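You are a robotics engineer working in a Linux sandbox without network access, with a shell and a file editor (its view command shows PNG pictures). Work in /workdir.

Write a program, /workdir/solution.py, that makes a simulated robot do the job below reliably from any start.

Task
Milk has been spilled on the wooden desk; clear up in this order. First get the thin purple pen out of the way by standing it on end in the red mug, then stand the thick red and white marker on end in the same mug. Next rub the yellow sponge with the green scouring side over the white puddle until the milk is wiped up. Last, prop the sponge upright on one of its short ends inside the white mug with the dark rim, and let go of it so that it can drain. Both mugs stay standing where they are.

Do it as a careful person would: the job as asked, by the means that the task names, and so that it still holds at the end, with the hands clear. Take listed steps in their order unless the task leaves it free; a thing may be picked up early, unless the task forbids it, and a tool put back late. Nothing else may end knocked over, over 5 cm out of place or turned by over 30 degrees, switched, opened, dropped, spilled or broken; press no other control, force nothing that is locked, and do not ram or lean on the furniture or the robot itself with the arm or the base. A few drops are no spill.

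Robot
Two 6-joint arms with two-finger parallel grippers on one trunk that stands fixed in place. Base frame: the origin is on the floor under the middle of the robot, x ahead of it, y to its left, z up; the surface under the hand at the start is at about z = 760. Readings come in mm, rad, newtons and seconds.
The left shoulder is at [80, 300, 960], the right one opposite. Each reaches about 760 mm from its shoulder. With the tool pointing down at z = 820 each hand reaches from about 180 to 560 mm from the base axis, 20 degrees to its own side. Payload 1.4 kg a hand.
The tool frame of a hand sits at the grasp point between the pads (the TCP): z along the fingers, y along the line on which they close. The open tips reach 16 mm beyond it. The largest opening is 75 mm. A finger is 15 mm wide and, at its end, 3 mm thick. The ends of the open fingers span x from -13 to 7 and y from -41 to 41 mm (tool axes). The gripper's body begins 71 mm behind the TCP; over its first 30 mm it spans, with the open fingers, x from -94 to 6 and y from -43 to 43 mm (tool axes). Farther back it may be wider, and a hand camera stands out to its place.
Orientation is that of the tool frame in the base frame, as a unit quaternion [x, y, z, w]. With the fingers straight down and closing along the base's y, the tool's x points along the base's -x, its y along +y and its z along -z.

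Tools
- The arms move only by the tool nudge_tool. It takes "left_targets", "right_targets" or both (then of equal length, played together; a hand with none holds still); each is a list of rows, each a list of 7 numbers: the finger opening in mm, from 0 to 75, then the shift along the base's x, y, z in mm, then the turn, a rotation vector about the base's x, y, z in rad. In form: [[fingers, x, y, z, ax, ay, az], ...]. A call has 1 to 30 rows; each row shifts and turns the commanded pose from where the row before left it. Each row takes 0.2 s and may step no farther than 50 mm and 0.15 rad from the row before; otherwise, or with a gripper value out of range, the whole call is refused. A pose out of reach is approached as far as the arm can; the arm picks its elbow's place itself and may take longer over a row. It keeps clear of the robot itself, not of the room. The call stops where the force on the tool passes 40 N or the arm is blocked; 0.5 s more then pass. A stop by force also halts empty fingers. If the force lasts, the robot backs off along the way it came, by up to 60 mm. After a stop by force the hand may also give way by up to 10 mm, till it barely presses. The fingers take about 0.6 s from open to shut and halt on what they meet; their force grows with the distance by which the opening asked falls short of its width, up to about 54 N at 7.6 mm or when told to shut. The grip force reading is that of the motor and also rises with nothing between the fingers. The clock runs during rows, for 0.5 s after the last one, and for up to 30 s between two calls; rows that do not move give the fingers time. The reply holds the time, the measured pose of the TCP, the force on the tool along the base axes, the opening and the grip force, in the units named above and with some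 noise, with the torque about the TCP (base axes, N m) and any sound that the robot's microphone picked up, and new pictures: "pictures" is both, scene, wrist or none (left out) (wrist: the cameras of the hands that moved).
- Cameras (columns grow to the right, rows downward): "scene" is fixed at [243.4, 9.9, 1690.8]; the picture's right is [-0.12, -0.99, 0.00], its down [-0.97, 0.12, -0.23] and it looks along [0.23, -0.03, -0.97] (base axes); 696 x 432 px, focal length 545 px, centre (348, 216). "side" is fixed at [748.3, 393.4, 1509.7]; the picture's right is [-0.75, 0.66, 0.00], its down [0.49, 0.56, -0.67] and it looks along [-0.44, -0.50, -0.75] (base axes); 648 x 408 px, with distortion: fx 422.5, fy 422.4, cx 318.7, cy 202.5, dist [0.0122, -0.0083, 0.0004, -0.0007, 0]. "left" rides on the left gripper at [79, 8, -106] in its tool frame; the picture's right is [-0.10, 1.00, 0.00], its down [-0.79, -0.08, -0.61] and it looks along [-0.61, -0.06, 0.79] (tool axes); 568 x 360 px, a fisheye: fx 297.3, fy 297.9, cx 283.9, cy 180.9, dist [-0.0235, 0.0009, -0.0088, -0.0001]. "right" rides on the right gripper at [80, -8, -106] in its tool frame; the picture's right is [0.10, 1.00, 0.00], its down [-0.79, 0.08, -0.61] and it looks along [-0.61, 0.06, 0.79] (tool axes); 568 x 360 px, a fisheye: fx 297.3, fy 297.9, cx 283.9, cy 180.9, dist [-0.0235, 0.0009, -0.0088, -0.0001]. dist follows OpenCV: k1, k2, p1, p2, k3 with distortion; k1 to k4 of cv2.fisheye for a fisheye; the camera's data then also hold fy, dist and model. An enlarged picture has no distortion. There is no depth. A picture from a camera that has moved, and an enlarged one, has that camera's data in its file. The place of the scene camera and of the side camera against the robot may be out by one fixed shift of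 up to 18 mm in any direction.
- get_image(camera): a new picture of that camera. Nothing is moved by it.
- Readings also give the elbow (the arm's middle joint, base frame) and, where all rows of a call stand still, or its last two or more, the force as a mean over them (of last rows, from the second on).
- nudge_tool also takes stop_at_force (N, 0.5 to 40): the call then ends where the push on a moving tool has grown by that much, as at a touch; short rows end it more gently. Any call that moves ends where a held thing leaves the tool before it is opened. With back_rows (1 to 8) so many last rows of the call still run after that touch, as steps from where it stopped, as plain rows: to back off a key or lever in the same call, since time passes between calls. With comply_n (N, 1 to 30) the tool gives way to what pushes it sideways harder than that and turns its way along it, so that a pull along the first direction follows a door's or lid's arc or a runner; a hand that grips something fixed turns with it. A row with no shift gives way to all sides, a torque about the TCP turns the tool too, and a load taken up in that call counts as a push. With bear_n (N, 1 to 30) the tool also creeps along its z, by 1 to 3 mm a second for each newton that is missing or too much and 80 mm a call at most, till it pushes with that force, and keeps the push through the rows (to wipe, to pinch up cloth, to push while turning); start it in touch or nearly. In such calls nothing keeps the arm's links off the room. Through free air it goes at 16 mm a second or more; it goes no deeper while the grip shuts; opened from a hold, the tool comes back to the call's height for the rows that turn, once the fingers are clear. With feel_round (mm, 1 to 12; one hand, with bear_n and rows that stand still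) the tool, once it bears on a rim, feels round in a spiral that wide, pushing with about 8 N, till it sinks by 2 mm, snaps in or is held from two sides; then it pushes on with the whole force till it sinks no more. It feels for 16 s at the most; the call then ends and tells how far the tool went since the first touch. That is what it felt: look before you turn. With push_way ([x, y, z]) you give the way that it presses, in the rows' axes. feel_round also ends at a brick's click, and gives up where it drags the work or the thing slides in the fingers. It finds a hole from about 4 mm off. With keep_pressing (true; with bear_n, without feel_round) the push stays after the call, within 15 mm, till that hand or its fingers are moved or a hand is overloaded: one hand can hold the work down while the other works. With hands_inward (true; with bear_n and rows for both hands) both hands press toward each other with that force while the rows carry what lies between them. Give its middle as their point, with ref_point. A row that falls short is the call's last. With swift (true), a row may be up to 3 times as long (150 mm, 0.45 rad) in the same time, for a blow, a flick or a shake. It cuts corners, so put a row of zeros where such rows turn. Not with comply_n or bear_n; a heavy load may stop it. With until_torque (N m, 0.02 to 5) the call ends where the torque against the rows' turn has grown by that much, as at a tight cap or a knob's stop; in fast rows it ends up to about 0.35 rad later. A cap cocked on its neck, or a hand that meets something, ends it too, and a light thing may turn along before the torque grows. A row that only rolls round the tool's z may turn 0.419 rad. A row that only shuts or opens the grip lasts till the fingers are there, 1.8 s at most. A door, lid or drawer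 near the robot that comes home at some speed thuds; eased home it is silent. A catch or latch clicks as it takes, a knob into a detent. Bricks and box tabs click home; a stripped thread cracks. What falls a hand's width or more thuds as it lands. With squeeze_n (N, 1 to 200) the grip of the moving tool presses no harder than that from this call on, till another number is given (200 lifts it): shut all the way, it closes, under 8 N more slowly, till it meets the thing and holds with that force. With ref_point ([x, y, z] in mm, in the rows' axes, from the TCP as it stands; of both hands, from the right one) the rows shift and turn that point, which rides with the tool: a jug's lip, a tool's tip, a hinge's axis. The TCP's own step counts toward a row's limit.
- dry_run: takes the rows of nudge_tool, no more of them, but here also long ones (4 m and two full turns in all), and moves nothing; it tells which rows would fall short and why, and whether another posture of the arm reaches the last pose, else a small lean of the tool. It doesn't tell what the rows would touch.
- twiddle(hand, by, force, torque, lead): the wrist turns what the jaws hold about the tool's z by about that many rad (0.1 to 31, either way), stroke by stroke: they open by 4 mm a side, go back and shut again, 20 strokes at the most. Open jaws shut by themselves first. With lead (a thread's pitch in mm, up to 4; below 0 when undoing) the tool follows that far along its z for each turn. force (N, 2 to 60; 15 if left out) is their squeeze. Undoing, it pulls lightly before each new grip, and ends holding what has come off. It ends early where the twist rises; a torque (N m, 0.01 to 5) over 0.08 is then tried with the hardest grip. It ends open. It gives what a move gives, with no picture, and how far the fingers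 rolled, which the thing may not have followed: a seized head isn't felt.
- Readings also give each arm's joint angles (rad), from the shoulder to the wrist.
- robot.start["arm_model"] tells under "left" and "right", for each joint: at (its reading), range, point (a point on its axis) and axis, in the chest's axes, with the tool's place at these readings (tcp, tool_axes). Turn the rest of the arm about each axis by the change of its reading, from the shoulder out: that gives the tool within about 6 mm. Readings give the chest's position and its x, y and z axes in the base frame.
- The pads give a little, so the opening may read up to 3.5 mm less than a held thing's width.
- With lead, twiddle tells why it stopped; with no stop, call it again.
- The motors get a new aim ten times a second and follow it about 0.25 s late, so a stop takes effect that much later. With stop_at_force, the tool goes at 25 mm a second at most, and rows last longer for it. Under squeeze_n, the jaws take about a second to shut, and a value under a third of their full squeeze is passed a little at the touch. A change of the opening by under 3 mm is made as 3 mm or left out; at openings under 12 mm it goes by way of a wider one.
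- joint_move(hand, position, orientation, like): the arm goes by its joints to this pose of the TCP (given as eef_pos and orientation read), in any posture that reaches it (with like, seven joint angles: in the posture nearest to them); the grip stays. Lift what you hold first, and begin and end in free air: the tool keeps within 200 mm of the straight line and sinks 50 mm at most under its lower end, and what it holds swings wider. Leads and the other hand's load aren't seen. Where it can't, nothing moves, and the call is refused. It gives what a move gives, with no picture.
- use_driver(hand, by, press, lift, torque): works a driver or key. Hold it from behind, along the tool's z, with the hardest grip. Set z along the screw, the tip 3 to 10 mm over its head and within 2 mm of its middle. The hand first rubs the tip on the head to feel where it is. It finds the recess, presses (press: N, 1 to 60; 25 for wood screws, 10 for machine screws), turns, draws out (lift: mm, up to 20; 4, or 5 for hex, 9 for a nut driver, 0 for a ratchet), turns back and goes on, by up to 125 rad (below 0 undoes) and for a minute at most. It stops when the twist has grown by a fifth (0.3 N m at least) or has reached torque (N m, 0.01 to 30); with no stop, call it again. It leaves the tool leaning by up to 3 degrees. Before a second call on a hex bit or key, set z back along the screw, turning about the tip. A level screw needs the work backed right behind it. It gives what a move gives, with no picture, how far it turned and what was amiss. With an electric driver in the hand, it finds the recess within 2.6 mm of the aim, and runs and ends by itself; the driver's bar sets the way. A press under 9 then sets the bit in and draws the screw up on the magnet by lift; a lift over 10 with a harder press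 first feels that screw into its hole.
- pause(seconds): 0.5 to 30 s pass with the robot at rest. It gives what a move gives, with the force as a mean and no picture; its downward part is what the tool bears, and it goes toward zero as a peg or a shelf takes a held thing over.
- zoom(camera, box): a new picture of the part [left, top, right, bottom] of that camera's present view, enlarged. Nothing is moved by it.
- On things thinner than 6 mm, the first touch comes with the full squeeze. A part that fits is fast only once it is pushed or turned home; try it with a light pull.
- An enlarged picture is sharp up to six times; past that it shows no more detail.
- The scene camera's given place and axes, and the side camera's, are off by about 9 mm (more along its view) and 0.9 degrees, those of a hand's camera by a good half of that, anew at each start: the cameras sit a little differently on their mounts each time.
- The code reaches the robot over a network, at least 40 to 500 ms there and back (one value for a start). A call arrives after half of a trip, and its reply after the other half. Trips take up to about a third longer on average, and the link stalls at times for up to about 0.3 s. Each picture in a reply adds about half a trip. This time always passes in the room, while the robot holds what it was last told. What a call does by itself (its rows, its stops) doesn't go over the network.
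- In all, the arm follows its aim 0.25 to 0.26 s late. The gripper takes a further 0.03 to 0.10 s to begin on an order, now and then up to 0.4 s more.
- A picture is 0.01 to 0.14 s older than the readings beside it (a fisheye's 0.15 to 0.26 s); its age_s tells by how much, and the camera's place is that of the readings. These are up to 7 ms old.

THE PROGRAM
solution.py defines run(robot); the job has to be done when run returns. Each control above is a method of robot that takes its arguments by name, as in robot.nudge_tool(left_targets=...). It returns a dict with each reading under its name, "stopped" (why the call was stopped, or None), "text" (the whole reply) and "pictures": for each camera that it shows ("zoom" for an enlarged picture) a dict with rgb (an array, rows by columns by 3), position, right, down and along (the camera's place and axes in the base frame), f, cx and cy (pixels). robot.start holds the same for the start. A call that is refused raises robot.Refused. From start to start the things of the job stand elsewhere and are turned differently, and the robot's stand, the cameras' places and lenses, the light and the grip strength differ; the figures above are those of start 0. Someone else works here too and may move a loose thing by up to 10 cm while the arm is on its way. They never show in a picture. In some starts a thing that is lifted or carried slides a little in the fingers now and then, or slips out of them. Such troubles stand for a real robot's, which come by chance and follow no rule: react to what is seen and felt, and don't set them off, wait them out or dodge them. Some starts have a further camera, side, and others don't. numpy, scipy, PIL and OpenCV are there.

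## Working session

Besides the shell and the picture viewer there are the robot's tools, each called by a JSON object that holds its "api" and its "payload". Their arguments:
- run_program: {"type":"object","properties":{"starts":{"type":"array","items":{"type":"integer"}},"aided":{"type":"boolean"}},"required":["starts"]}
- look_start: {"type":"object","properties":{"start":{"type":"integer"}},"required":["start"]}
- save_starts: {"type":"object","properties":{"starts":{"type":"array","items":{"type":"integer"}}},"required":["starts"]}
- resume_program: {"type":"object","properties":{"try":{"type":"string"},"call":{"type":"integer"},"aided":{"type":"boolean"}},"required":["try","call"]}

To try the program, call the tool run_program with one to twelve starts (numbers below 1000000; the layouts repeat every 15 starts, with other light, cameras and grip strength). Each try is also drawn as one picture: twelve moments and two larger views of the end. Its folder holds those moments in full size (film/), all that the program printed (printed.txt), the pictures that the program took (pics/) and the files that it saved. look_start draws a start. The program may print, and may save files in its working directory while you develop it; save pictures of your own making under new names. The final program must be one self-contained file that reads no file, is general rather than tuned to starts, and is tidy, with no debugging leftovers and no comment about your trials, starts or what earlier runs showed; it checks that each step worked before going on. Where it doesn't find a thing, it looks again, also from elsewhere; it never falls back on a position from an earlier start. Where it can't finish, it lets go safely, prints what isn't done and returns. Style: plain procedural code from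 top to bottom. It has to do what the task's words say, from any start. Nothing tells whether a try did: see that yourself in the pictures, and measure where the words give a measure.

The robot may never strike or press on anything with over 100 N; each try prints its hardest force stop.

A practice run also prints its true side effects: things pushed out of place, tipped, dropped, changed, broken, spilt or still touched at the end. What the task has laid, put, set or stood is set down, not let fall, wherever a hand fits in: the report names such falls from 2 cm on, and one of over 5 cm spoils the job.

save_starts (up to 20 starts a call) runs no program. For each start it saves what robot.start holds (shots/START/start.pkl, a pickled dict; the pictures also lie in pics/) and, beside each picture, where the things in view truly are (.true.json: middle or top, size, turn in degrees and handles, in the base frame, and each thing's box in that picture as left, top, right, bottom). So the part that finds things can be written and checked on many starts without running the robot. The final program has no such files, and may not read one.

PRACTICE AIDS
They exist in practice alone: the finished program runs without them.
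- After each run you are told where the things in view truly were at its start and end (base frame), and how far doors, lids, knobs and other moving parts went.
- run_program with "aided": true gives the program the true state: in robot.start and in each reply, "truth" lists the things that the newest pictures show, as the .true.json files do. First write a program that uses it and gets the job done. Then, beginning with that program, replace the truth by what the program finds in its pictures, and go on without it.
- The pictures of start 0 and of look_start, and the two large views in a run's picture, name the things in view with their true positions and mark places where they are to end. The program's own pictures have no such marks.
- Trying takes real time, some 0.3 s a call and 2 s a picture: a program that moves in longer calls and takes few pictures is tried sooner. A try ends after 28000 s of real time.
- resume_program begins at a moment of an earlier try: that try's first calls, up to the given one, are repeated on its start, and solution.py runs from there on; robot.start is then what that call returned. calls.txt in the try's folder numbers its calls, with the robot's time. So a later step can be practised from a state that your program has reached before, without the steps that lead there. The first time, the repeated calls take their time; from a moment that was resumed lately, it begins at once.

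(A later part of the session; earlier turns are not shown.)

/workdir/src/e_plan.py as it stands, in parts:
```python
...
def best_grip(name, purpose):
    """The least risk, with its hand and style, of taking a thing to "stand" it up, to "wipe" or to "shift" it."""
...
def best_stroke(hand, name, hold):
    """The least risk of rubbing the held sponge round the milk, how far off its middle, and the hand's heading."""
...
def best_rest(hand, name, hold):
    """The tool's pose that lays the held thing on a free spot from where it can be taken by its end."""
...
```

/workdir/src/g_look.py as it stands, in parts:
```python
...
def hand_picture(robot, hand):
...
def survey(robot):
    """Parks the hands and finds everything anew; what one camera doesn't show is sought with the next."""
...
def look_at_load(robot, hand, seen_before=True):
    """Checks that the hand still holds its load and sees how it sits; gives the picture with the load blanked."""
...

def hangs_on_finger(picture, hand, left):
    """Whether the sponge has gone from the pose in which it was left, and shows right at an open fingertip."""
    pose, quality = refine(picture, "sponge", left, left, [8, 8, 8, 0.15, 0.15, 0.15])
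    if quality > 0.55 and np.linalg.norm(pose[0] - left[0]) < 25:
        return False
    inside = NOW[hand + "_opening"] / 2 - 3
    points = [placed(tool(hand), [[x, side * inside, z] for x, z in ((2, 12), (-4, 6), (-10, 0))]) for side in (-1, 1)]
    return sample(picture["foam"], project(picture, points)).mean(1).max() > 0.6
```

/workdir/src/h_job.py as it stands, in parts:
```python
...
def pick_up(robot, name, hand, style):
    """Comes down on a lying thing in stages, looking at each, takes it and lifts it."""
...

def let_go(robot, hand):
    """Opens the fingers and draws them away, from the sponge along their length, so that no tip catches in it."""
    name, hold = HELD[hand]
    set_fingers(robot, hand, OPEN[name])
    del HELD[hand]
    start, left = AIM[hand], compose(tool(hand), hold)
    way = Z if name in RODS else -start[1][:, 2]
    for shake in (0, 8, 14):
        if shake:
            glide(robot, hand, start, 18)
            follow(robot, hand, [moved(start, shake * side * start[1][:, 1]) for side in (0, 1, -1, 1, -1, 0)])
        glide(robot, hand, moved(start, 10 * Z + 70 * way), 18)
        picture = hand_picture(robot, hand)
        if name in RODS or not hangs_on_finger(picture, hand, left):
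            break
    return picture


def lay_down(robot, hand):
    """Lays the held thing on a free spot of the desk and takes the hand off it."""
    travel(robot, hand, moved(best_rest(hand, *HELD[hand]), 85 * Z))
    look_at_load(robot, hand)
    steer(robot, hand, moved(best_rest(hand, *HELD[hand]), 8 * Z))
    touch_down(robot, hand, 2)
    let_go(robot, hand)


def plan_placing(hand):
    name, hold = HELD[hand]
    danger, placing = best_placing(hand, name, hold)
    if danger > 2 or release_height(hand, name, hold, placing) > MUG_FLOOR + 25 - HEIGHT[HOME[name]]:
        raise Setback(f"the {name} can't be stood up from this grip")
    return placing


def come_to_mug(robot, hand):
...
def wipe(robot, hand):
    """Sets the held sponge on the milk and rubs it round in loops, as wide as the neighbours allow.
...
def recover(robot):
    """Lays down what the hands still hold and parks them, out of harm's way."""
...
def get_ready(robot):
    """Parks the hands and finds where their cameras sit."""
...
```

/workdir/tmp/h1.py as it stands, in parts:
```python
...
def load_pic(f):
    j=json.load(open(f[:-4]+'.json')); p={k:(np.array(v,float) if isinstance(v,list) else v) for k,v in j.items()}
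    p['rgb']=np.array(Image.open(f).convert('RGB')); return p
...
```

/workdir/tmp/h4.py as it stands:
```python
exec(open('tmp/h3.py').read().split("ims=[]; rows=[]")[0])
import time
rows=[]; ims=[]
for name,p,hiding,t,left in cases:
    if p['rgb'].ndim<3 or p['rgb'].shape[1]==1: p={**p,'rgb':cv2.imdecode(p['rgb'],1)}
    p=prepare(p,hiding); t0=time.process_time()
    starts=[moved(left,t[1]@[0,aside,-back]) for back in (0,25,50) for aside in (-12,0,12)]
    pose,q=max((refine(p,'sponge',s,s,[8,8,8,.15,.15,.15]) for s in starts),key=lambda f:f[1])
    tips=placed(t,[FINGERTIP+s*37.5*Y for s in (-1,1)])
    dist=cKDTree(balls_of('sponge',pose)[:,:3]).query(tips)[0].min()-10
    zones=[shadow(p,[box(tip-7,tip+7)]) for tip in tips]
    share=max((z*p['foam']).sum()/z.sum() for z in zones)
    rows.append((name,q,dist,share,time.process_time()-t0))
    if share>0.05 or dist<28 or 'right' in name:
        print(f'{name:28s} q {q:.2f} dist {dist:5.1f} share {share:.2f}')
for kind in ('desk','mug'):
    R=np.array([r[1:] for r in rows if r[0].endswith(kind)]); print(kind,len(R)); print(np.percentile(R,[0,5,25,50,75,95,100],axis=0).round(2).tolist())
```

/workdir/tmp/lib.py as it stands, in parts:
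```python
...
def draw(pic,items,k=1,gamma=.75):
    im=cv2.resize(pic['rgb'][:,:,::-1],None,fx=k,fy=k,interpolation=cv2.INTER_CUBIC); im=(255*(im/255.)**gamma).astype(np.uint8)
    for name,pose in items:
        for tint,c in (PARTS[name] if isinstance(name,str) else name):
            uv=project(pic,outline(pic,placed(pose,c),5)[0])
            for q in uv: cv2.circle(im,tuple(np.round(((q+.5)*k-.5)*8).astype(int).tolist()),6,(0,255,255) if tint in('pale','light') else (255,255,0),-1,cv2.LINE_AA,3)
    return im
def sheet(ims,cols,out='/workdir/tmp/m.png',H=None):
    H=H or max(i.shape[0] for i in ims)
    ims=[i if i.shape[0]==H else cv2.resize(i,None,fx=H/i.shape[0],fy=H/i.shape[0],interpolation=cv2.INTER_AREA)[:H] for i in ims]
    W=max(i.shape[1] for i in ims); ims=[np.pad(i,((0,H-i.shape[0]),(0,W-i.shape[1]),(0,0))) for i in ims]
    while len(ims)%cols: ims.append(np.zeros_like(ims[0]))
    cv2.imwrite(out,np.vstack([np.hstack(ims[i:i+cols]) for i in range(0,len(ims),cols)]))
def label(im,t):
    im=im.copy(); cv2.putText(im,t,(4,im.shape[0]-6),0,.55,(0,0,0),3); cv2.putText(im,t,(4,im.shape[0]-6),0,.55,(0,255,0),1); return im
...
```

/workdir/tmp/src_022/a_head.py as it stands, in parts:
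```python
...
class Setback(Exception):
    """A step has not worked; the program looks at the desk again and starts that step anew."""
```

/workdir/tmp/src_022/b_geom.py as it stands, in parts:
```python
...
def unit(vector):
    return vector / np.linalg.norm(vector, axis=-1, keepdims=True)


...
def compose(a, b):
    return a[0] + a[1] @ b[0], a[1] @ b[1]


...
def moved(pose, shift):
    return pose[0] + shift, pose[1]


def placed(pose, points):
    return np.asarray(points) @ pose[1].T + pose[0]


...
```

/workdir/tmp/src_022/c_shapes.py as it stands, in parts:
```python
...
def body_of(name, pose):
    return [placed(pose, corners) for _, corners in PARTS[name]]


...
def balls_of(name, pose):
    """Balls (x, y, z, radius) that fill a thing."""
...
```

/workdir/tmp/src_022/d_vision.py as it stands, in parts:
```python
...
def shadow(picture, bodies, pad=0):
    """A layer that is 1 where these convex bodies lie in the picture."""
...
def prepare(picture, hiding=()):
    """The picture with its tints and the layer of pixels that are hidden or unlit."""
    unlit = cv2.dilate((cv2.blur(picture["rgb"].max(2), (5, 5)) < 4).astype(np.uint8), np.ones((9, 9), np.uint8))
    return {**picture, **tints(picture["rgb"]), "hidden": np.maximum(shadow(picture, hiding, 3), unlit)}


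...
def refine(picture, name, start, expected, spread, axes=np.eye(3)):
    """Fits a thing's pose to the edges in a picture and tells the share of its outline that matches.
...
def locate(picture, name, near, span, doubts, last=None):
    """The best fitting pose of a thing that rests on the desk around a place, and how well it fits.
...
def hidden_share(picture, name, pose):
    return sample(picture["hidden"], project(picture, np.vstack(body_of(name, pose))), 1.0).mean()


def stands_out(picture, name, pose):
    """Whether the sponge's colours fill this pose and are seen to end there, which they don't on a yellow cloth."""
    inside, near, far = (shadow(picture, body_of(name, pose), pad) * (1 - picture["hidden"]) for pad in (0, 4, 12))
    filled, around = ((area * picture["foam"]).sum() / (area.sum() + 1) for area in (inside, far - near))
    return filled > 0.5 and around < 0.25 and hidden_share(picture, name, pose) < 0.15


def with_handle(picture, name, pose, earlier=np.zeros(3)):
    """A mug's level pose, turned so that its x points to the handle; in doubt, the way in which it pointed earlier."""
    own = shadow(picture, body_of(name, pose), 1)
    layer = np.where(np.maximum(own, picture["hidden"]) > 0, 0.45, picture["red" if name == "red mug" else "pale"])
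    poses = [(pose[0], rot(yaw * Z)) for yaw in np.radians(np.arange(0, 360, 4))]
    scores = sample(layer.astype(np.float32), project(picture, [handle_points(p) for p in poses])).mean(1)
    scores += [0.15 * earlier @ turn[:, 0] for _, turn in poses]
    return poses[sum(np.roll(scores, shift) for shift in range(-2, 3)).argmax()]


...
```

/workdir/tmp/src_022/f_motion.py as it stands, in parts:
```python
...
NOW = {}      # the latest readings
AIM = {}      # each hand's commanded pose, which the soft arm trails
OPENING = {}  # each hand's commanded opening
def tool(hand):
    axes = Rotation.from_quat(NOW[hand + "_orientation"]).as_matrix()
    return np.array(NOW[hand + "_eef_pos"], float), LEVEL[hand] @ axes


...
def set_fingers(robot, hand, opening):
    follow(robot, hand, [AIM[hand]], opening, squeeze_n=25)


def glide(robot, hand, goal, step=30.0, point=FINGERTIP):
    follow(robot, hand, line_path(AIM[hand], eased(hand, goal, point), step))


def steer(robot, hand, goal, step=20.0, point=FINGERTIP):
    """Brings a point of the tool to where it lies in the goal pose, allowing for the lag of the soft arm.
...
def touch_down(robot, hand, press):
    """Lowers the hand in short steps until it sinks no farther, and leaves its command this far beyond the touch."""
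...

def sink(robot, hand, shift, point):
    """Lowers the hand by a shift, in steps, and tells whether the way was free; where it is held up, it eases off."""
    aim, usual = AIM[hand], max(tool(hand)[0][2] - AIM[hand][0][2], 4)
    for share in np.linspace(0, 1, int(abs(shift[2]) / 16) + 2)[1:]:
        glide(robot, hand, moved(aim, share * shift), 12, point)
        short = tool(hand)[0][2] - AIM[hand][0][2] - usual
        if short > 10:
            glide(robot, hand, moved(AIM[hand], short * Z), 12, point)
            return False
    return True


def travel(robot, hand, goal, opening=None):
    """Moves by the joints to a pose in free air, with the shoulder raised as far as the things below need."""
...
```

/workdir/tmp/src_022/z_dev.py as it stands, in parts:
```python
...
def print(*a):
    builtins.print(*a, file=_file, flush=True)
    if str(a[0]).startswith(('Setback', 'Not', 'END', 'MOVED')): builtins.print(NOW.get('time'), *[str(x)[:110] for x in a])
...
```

```bash
cd /workdir; python - <<'E'
import re
p='src/f_motion.py'; s=open(p).read()
s=s.replace('''def sink(robot, hand, shift, point):''','''def lift_off(robot, hand):
    """Raises the hand just off its rest, so that it neither skids as the fingers open nor swerves as it leaves."""
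    rest = tool(hand)
    for height in (8, 12, 16, 20, 24):
        glide(robot, hand, moved(rest, height * Z))
        if tool(hand)[0][2] > rest[0][2] + 2.5:
            break


def sink(robot, hand, shift, point):''')
open(p,'w').write(s)
E
cat > tmp/probe_dev.py <<'E'


def begin(robot, hand, aim):
    NOW.update(robot.start)
    SPOTS.update({kind: np.zeros((0, 3)) for kind in ("tall", "puddle", "milk", "desk")}, origin=np.zeros(3))
    for h in SIDE:
        AIM[h], OPENING[h], CAMERA_SHIFT[h] = tool(h), 75, np.zeros(3)
    AIM[hand] = aim(tool(hand))
def look(robot, hand, tag):
    r = robot.get_image(camera=hand); t = [t for t in r['truth'] if t['name'] == 'sponge']
    R = tool(hand)[1]; side = unit(R[:, 1] * [1, 1, 0]); A = np.c_[np.cross(side, Z), side, Z]
    print(tag, NOW['time'], tool(hand)[0], 'lag', (tool(hand)[0] - AIM[hand][0]).round(1), 'rel', ((tool(hand)[0] - t[0]['centre']) @ A).round(1) if t else None, t and (t[0]['centre'], t[0].get('top_z')))
E
cat > tmp/p_free1.py <<'E'
def run(robot):
    hand = 'right'
    begin(robot, hand, lambda t: (t[0] - [-2, -2.6, -8.3], rot(-np.radians([-1.1, .8, -.2])) @ t[1]))
    look(robot, hand, 'hanging')
    way = -AIM[hand][1][:, 2]
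    glide(robot, hand, moved(AIM[hand], -10 * Z - 70 * way), 18); look(robot, hand, 'down')
    set_fingers(robot, hand, 42); look(robot, hand, 'shut')
    lift_off(robot, hand); look(robot, hand, 'lifted')
    set_fingers(robot, hand, 75); look(robot, hand, 'open')
    for k in range(3):
        glide(robot, hand, moved(AIM[hand], (10 * Z + 70 * way) / 3), 18); look(robot, hand, 'out')
E
cat src/[a-y]_*.py tmp/probe_dev.py tmp/p_free1.py > solution.py
```

```text
(no output)
```

{"api": "resume_program", "payload": {"try": "018_start46", "call": 162, "aided": true}}

```text
start 46: the program crashed; ended at 210 s after 2 calls; force stops 1, the hardest at 40 N; side effects: sponge was laid on the spill, not wiped over it; picture: runs/029_start46/film.png
truly, at the start (base frame, mm): pen middle [508.0, -63.0, 765.0], turned 1.0 degrees; mug middle [548.0, 20.0, 807.0], turned 0.0 degrees; marker pen middle [421.0, 157.0, 769.0], turned -86.0 degrees; sponge middle [556.0, -150.0, 776.0]; enamel mug middle [525.0, -308.0, 800.0], turned 70.0 degrees; step four button middle [563.0, 288.0, 800.0], slid to -0.0 (shut 0.0, open 3.0); step three button middle [563.0, 324.0, 800.0], slid to -0.0 (shut 0.0, open 3.0); step five button middle [563.0, 252.0, 800.0], slid to -0.0 (shut 0.0, open 3.0); step two button middle [563.0, 360.0, 800.0], slid to -0.0 (shut 0.0, open 3.0); step six button middle [563.0, 216.0, 800.0], slid to -0.0 (shut 0.0, open 3.0); step one button middle [563.0, 396.0, 800.0], slid to -0.0 (shut 0.0, open 3.0); step seven button middle [563.0, 180.0, 800.0], slid to -0.0 (shut 0.0, open 3.0); pattern clear button middle [619.0, 320.0, 808.0], slid to -0.0 (shut 0.0, open 3.0); tap tempo button middle [619.0, 270.0, 808.0], slid to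 -0.0 (shut 0.0, open 3.0); step eight button middle [563.0, 144.0, 800.0], slid to -0.0 (shut 0.0, open 3.0); dust cloth middle [487.0, -496.0, 761.0], its own corners [[383.0, -596.0, 761.0], [581.0, -600.0, 762.0], [585.0, -402.0, 762.0], [391.0, -397.0, 762.0]], 100% lying open
truly, at the end (base frame, mm): pen middle [508.0, 18.0, 830.0], turned 16.0 degrees; mug middle [548.0, 20.0, 807.0], turned 0.0 degrees; marker pen middle [533.0, 0.0, 833.0], turned -127.0 degrees; sponge middle [415.0, -41.0, 776.0]; enamel mug middle [525.0, -308.0, 800.0], turned 70.0 degrees; step eight button middle [563.0, 144.0, 800.0], slid to -0.0 (shut 0.0, open 3.0); step seven button middle [563.0, 180.0, 800.0], slid to -0.0 (shut 0.0, open 3.0); step six button middle [563.0, 216.0, 800.0], slid to -0.0 (shut 0.0, open 3.0); cassette deck switch middle [671.0, -15.0, 833.0], turned to 0.0 degrees (shut 0.0, open 36.0); cassette rewind button middle [665.0, -85.0, 824.0], slid to -0.0 (shut 0.0, open 3.0); cassette play button middle [665.0, -123.0, 824.0], slid to -0.0 (shut 0.0, open 3.0); step five button middle [563.0, 252.0, 800.0], slid to -0.0 (shut 0.0, open 3.0); step two button middle [563.0, 360.0, 800.0], slid to -0.0 (shut 0.0, open 3.0); step three button middle [563.0, 324.0, 800.0], slid to -0.0 (shut 0.0, open 3.0); cassette stop button middle [665.0, -161.0, 824.0], slid to -0.0 (shut 0.0, open 3.0); step one button middle [563.0, 396.0, 800.0], slid to -0.0 (shut 0.0, open 3.0)
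truly, parts that move: step four button slides from 0 (shut) to 3 (open) mm: -0 at the start, -0 to -0 on the way, -0 at the end; step three button slides from 0 (shut) to 3 (open) mm: -0 at the start, -0 to -0 on the way, -0 at the end; step five button slides from 0 (shut) to 3 (open) mm: -0 at the start, -0 to -0 on the way, -0 at the end; step two button slides from 0 (shut) to 3 (open) mm: -0 at the start, -0 to -0 on the way, -0 at the end; step six button slides from 0 (shut) to 3 (open) mm: -0 at the start, -0 to -0 on the way, -0 at the end; step one button slides from 0 (shut) to 3 (open) mm: -0 at the start, -0 to -0 on the way, -0 at the end; step seven button slides from 0 (shut) to 3 (open) mm: -0 at the start, -0 to -0 on the way, -0 at the end; pattern clear button slides from 0 (shut) to 3 (open) mm: -0 at the start, -0 to -0 on the way, -0 at the end
hanging 208.3 [385.3 -23.5 831.4] lag [-2.  -2.6 -8.3] rel [24.5  8.9 17.4] ([400.0, -45.0, 814.0], 834.0)
Traceback (most recent call last):
  File "solution.py", line 1553, in run
    glide(robot, hand, moved(AIM[hand], -10 * Z - 70 * way), 18); look(robot, hand, 'down')
    ~~~~~^^^^^^^^^^^^^^^^^^^^^^^^^^^^^^^^^^^^^^^^^^^^^^^^^^^^^^^
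  File "solution.py", line 930, in glide
    follow(robot, hand, line_path(AIM[hand], eased(hand, goal, point), step))
    ~~~~~~^^^^^^^^^^^^^^^^^^^^^^^^^^^^^^^^^^^^^^^^^^^^^^^^^^^^^^^^^^^^^^^^^^^
  File "solution.py", line 918, in follow
    raise Setback(f"the {hand} hand was stopped: {NOW['stopped']}")
<run_path>.Setback: the right hand was stopped: stopped in row 6 (right hand): the force on the tool passed its limit at 40 N (the readings are from after the stop); the commanded pose is now the measured one
```

```bash
cd /workdir; cat > tmp/p_free1.py <<'E'
def run(robot):
    hand = 'right'
    begin(robot, hand, lambda t: (t[0] - [-2, -2.6, -8.3], rot(-np.radians([-1.1, .8, -.2])) @ t[1]))
    look(robot, hand, 'hanging')
    way = -AIM[hand][1][:, 2]
    glide(robot, hand, moved(AIM[hand], 6 * Z - 70 * way), 12); look(robot, hand, 'down')
    glide(robot, hand, moved(AIM[hand], -6 * Z), 3); look(robot, hand, 'down')
    set_fingers(robot, hand, 42); look(robot, hand, 'shut')
    lift_off(robot, hand); look(robot, hand, 'lifted')
    set_fingers(robot, hand, 75); look(robot, hand, 'open')
    for k in range(3):
        glide(robot, hand, moved(AIM[hand], (10 * Z + 70 * way) / 3), 18); look(robot, hand, 'out')
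E
cat src/[a-y]_*.py tmp/probe_dev.py tmp/p_free1.py > solution.py
```

```text
(no output)
```

{"api": "resume_program", "payload": {"try": "018_start46", "call": 162, "aided": true}}

```text
start 46: the program ran to its end; ended at 222 s after 17 calls; force stops 0; side effects: sponge was laid on the spill, not wiped over it; picture: runs/030_start46/film.png
truly, at the start (base frame, mm): pen middle [508.0, -63.0, 765.0], turned 1.0 degrees; mug middle [548.0, 20.0, 807.0], turned 0.0 degrees; marker pen middle [421.0, 157.0, 769.0], turned -86.0 degrees; sponge middle [556.0, -150.0, 776.0]; enamel mug middle [525.0, -308.0, 800.0], turned 70.0 degrees; step four button middle [563.0, 288.0, 800.0], slid to -0.0 (shut 0.0, open 3.0); step three button middle [563.0, 324.0, 800.0], slid to -0.0 (shut 0.0, open 3.0); step five button middle [563.0, 252.0, 800.0], slid to -0.0 (shut 0.0, open 3.0); step two button middle [563.0, 360.0, 800.0], slid to -0.0 (shut 0.0, open 3.0); step six button middle [563.0, 216.0, 800.0], slid to -0.0 (shut 0.0, open 3.0); step one button middle [563.0, 396.0, 800.0], slid to -0.0 (shut 0.0, open 3.0); step seven button middle [563.0, 180.0, 800.0], slid to -0.0 (shut 0.0, open 3.0); pattern clear button middle [619.0, 320.0, 808.0], slid to -0.0 (shut 0.0, open 3.0); tap tempo button middle [619.0, 270.0, 808.0], slid to -0.0 (shut 0.0, open 3.0); step eight button middle [563.0, 144.0, 800.0], slid to -0.0 (shut 0.0, open 3.0); dust cloth middle [487.0, -496.0, 761.0], its own corners [[383.0, -596.0, 761.0], [581.0, -600.0, 762.0], [585.0, -402.0, 762.0], [391.0, -397.0, 762.0]], 100% lying open
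truly, at the end (base frame, mm): pen middle [508.0, 18.0, 830.0], turned 16.0 degrees; mug middle [548.0, 20.0, 807.0], turned 0.0 degrees; marker pen middle [533.0, 0.0, 833.0], turned -127.0 degrees; sponge middle [429.0, -44.0, 776.0]; enamel mug middle [525.0, -308.0, 800.0], turned 70.0 degrees; step eight button middle [563.0, 144.0, 800.0], slid to -0.0 (shut 0.0, open 3.0); step seven button middle [563.0, 180.0, 800.0], slid to -0.0 (shut 0.0, open 3.0); cassette deck switch middle [671.0, -15.0, 833.0], turned to 0.0 degrees (shut 0.0, open 36.0); cassette rewind button middle [665.0, -85.0, 824.0], slid to -0.0 (shut 0.0, open 3.0); step six button middle [563.0, 216.0, 800.0], slid to -0.0 (shut 0.0, open 3.0); cassette play button middle [665.0, -123.0, 824.0], slid to -0.0 (shut 0.0, open 3.0); step two button middle [563.0, 360.0, 800.0], slid to -0.0 (shut 0.0, open 3.0); step three button middle [563.0, 324.0, 800.0], slid to -0.0 (shut 0.0, open 3.0); cassette stop button middle [665.0, -161.0, 824.0], slid to -0.0 (shut 0.0, open 3.0); step one button middle [563.0, 396.0, 800.0], slid to -0.0 (shut 0.0, open 3.0); step four button middle [563.0, 288.0, 800.0], slid to -0.0 (shut 0.0, open 3.0)
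truly, parts that move: step four button slides from 0 (shut) to 3 (open) mm: -0 at the start, -0 to -0 on the way, -0 at the end; step three button slides from 0 (shut) to 3 (open) mm: -0 at the start, -0 to -0 on the way, -0 at the end; step five button slides from 0 (shut) to 3 (open) mm: -0 at the start, -0 to -0 on the way, -0 at the end; step two button slides from 0 (shut) to 3 (open) mm: -0 at the start, -0 to -0 on the way, -0 at the end; step six button slides from 0 (shut) to 3 (open) mm: -0 at the start, -0 to -0 on the way, -0 at the end; step one button slides from 0 (shut) to 3 (open) mm: -0 at the start, -0 to -0 on the way, -0 at the end; step seven button slides from 0 (shut) to 3 (open) mm: -0 at the start, -0 to -0 on the way, -0 at the end; pattern clear button slides from 0 (shut) to 3 (open) mm: -0 at the start, -0 to -0 on the way, -0 at the end
hanging 208.3 [385.3 -23.5 831.4] lag [-2.  -2.6 -8.3] rel [24.5  8.9 17.4] ([400.0, -45.0, 814.0], 834.0)
down 210.5 [392.2  -9.7 781.4] lag [5.1 1.6 5. ] rel [42.2 34.4  5.4] ([436.0, -42.0, 776.0], 792.0)
down 212.2 [392.4  -9.6 778.6] lag [5.3 1.7 8.2] rel [42.2 34.2  2.6] ([436.0, -42.0, 776.0], 792.0)
shut 214.7 [390.  -10.3 777.3] lag [2.9 1.  6.9] rel [42.3 29.4  1.3] ([429.0, -44.0, 776.0], 792.0)
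lifted 216.0 [388.9 -12.1 780.4] lag [-1.1 -1.8 -4.9] rel [40.9 30.9  4.4] ([429.0, -44.0, 776.0], 792.0)
open 217.3 [389.9 -10.8 782.4] lag [-0.1 -0.5 -2.9] rel [41.8 29.7  6.4] ([429.0, -44.0, 776.0], 792.0)
out 218.8 [388.2 -14.8 803.3] lag [-1.9 -1.3 -8.4] rel [38.3 32.4 27.3] ([429.0, -44.0, 776.0], 792.0)
out 220.3 [388.5 -15.9 829. ] lag [-1.6  0.8 -9.2] rel [37.2 32.3 53. ] ([429.0, -44.0, 776.0], 792.0)
out 221.8 [389.  -18.  855.6] lag [-1.2  1.9 -9. ] rel [35.1 32.4 79.6] ([429.0, -44.0, 776.0], 792.0)
```

```bash
cd /workdir; cat > tmp/c1.py <<'E'
import sys; sys.path.insert(0,'tmp')
from lib import *
from h1 import load_pic, tool_from
run='runs/023_start219/pics/'
ims=[]
for f,doubts in (('187_zoom',FIXED_DOUBTS),('191_zoom',FIXED_DOUBTS),('201_right',(8,.04)),('203_right',(8,.04)),('005_zoom',FIXED_DOUBTS)):
    p=prepare(load_pic(run+f+'.png'))
    pose,q=locate(p,'sponge',DESK_MIDDLE+15.5*Z,DESK_SPAN,doubts)
    inside, near, far = (shadow(p, body_of('sponge', pose), pad) * (1 - p["hidden"]) for pad in (0, 4, 12))
    print(f,pose[0],pose[1][2,2].round(2),round(q,2),{t:[round(float((a*p[t]).sum()/(a.sum()+1)),2) for a in (inside,far-near)] for t in ('foam','green','yellow')})
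    ims.append(label(draw(p,[('sponge',pose)]),f))
sheet(ims,3)
E
python tmp/c1.py
```

```text
187_zoom [ 414.8 -339.9  775.6] 1.0 0.76 {'foam': [0.97, 0.4], 'green': [0.84, 0.0], 'yellow': [0.12, 0.4]}
191_zoom [ 421.3 -320.6  775.5] 1.0 0.88 {'foam': [0.98, 0.0], 'green': [0.92, 0.0], 'yellow': [0.06, 0.0]}
201_right [ 423.8 -314.4  765.2] 1.0 0.73 {'foam': [0.99, 0.51], 'green': [0.94, 0.0], 'yellow': [0.05, 0.51]}
203_right [ 515.2 -352.5  774.5] -1.0 0.89 {'foam': [0.7, 0.63], 'green': [0.0, 0.0], 'yellow': [0.7, 0.63]}
005_zoom [542.6 -72.1 775.8] 1.0 0.95 {'foam': [0.98, 0.0], 'green': [0.91, 0.0], 'yellow': [0.07, 0.0]}
```

View /workdir/tmp/m.png

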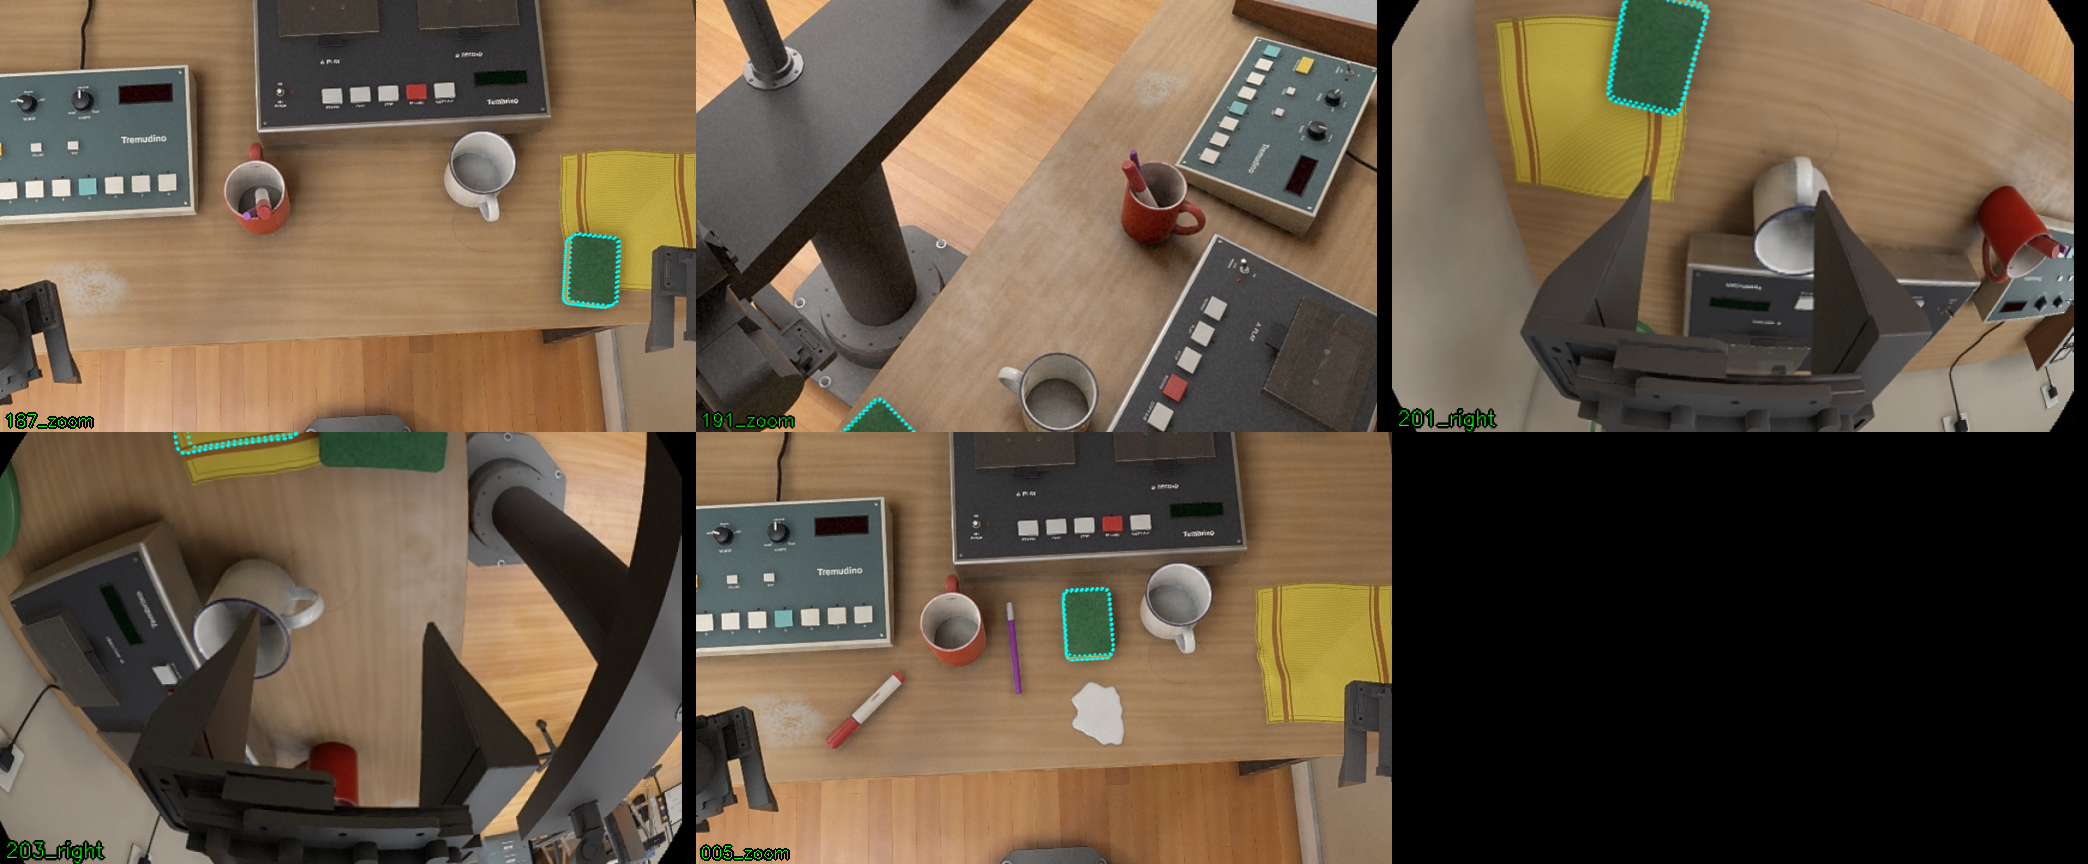

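```bash
cd /workdir; python - <<'E'
p='src/d_vision.py'; s=open(p).read()
a=s.index('def stands_out'); b=s.index('def with_handle')
s=s[:a]+'''def stands_out(picture, name, pose):
    """Whether a colour of the sponge fills this pose and is seen to end there, as that of a yellow cloth doesn't."""
    inside, near, far = (shadow(picture, body_of(name, pose), pad) * (1 - picture["hidden"]) for pad in (0, 4, 12))
    shares = [[(area * picture[tint]).sum() / (area.sum() + 1) for area in (inside, far - near)]
              for tint in ("foam", "green")]
    return any(filled > 0.5 and around < 0.25 for filled, around in shares) and hidden_share(picture, name, pose) < 0.15


'''+s[b:]
open(p,'w').write(s)

p='src/g_look.py'; s=open(p).read()
a=s.index('def hangs_on_finger')
s=s[:a]+'''def hangs_on_finger(picture, hand, left):
    """Whether the sponge has come along from the pose in which it was left, and shows right at an open fingertip."""
    pose = tool(hand)
    tips = placed(pose, [FINGERTIP + side * OPEN["sponge"] / 2 * Y for side in (-1, 1)])
    starts = [moved(left, pose[1] @ [0, aside, -back]) for back in (0, 25, 50) for aside in (-12, 0, 12)]
    fits = [refine(picture, "sponge", start, start, [8, 8, 8, 0.15, 0.15, 0.15]) for start in starts]
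    fit, quality = max(fits, key=lambda option: option[1])
    if quality > 0.7:
        filling = balls_of("sponge", fit)
        return (cKDTree(tips).query(filling[:, :3])[0] - filling[:, 3]).min() < 20
    zones = [shadow(picture, [box(tip - 7, tip + 7)]) for tip in tips]
    return any((zone * picture["foam"]).sum() > 0.4 * zone.sum() for zone in zones)


'''
open(p,'w').write(s)

p='src/h_job.py'; s=open(p).read()
a=s.index('def let_go'); b=s.index('def plan_placing')
s=s[:a]+'''def let_go(robot, hand):
    """Opens the fingers and draws them away, from the sponge along their length; gives the picture from there.

    A sponge that has caught on a fingertip is set down again, and if it still clings it is taken back into the grip.
    """
    name, hold = HELD[hand]
    set_fingers(robot, hand, OPEN[name])
    del HELD[hand]
    start = tool(hand)
    way = Z if name in RODS else -start[1][:, 2]
    for again in range(4):
        if again:
            glide(robot, hand, moved(start, -5 * Z), 12)
            lift_off(robot, hand)
        glide(robot, hand, moved(tool(hand), 70 * way), 18)
        picture = hand_picture(robot, hand)
        if name in RODS or not hangs_on_finger(picture, hand, compose(start, hold)):
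            return picture
    HELD[hand] = name, hold
    set_fingers(robot, hand, 42)
    raise Setback("the sponge clings to a finger")


def lay_down(robot, hand):
    """Lays the held thing on a free spot of the desk and takes the hand off it."""
    travel(robot, hand, moved(best_rest(hand, *HELD[hand]), 85 * Z))
    look_at_load(robot, hand)
    steer(robot, hand, moved(best_rest(hand, *HELD[hand]), 8 * Z))
    touch_down(robot, hand, 2)
    if HELD[hand][0] == "sponge":
        lift_off(robot, hand)
    let_go(robot, hand)


'''+s[b:]
open(p,'w').write(s)
E
python tmp/h4.py 2>&1 | tail -20
cat > tmp/h6.py <<'E'
exec(open('tmp/h3.py').read().split("ims=[]; rows=[]")[0])
for name,p,hiding,t,left in cases:
    if p['rgb'].ndim<3 or p['rgb'].shape[1]==1: p={**p,'rgb':cv2.imdecode(p['rgb'],1)}
    p=prepare(p,hiding); tool=lambda h:t
    if hangs_on_finger(p,'right',left): print('hangs',name)
print(len(cases))
E
python tmp/h6.py
```

```text
019_start43 71 mug           q 0.88 dist  48.3 share 0.06
019_start44 88 mug           q 0.80 dist  60.6 share 0.27
019_start47 49 desk          q 0.97 dist  53.5 share 0.63
019_start48 76 mug           q 0.91 dist  57.9 share 0.25
019_start59 51 desk          q 0.77 dist  51.6 share 0.64
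021_start52 80 mug           q 0.82 dist  61.4 share 0.08
021_start55 58 desk          q 0.97 dist  51.4 share 0.64
021_start63 82 mug           q 0.81 dist  58.4 share 0.29
023/184_right.png            q 0.96 dist   9.0 share 0.60
025/199_right.png            q 0.97 dist   8.1 share 0.53
025/203_right.png            q 0.96 dist   8.7 share 0.66
026/186_right.png            q 0.96 dist   8.7 share 0.50
026/193_right.png            q 0.97 dist  42.7 share 0.00
026/199_right.png            q 0.97 dist  41.8 share 0.00
026/206_right.png            q 0.97 dist  41.5 share 0.00
026/212_right.png            q 0.97 dist  43.0 share 0.00
desk 60
[[0.54, 1.98, 0.0, 0.08], [0.93, 35.29, 0.0, 0.08], [0.97, 41.91, 0.0, 0.09], [0.97, 44.48, 0.0, 0.09], [0.97, 46.99, 0.02, 0.09], [0.97, 54.18, 0.76, 0.09], [0.98, 63.21, 0.9, 0.1]]
mug 50
[[0.75, 45.39, 0.0, 0.08], [0.76, 48.83, 0.0, 0.08], [0.8, 53.71, 0.0, 0.08], [0.84, 56.87, 0.0, 0.08], [0.87, 59.08, 0.04, 0.08], [0.9, 66.96, 0.26, 0.09], [0.92, 73.85, 0.29, 0.09]]
left [421.6  57.  774.4]Traceback (most recent call last):
  File "/workdir/tmp/h6.py", line 5, in <module>
    if hangs_on_finger(p,'right',left): print('hangs',name)
       ~~~~~~~~~~~~~~~^^^^^^^^^^^^^^^^
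  File "solution", line 1223, in hangs_on_finger
  File "solution", line 876, in tool
KeyError: 'right_orientation'
```

```bash
cd /workdir; sed -i 's/; tool=lambda h:t/; import lib; lib.tool=lambda h:t/' tmp/h6.py; python tmp/h6.py
cat > tmp/z_stress.py <<'E'


_lift_off, _let_go = lift_off, let_go
STATS = []
def truth_sponge(robot, hand):
    r = robot.robot.get_image(camera=hand); t = [t for t in r.get('truth') or [] if t['name'] == 'sponge']
    return np.array(t[0]['centre'], float) if t else np.full(3, np.nan)
def let_go(robot, hand):
    name = HELD[hand][0]
    a, ta = truth_sponge(robot, hand), tool(hand)[0]
    seen = {}
    _set = globals()['set_fingers']
    def spy(robot, hand, opening):
        _set(robot, hand, opening); seen.setdefault('b', (truth_sponge(robot, hand), tool(hand)[0]))
    globals()['set_fingers'] = spy
    try: r = _let_go(robot, hand)
    finally: globals()['set_fingers'] = _set
    b, tb = seen['b']; c = truth_sponge(robot, hand)
    builtins.print('REL', hand[0], 'slide %.1f fall %.0f at opening %.1f at withdrawal %.1f z %.0f rise %.0f' % (
        np.linalg.norm((tb - ta)[:2]), a[2] - b[2], np.linalg.norm((b - a)[:2]), np.linalg.norm((c - b)[:2]), c[2], tool(hand)[0][2] - tb[2]))
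    return r
def _run(robot):
    get_ready(robot)
    for k in range(4):
        try:
            survey(robot)
            if 'sponge' not in THINGS: builtins.print('no sponge', list(THINGS)); break
            danger, hand, style = best_grip('sponge', 'wipe')
            if danger > 1.2: danger, hand, style = best_grip('sponge', 'shift')
            if danger > TOO_RISKY: builtins.print('no grip'); break
            pick_up(robot, 'sponge', hand, style)
            if k % 2 == 0 and best_stroke(hand, *HELD[hand])[0] < 1: wipe(robot, hand)
            lay_down(robot, hand)
        except (Setback, robot.Refused) as setback:
            print('Setback:', setback); recover(robot)
    recover(robot)
E
cat src/[a-z]_*.py tmp/z_stress.py > solution.py; python -m py_compile solution.py
```

```text
left [421.6  57.  774.4]
hangs 018_start46 65 desk
hangs 018_start46 66 desk
hangs 023/184_right.png
hangs 025/199_right.png
hangs 025/203_right.png
hangs 026/186_right.png
118
```

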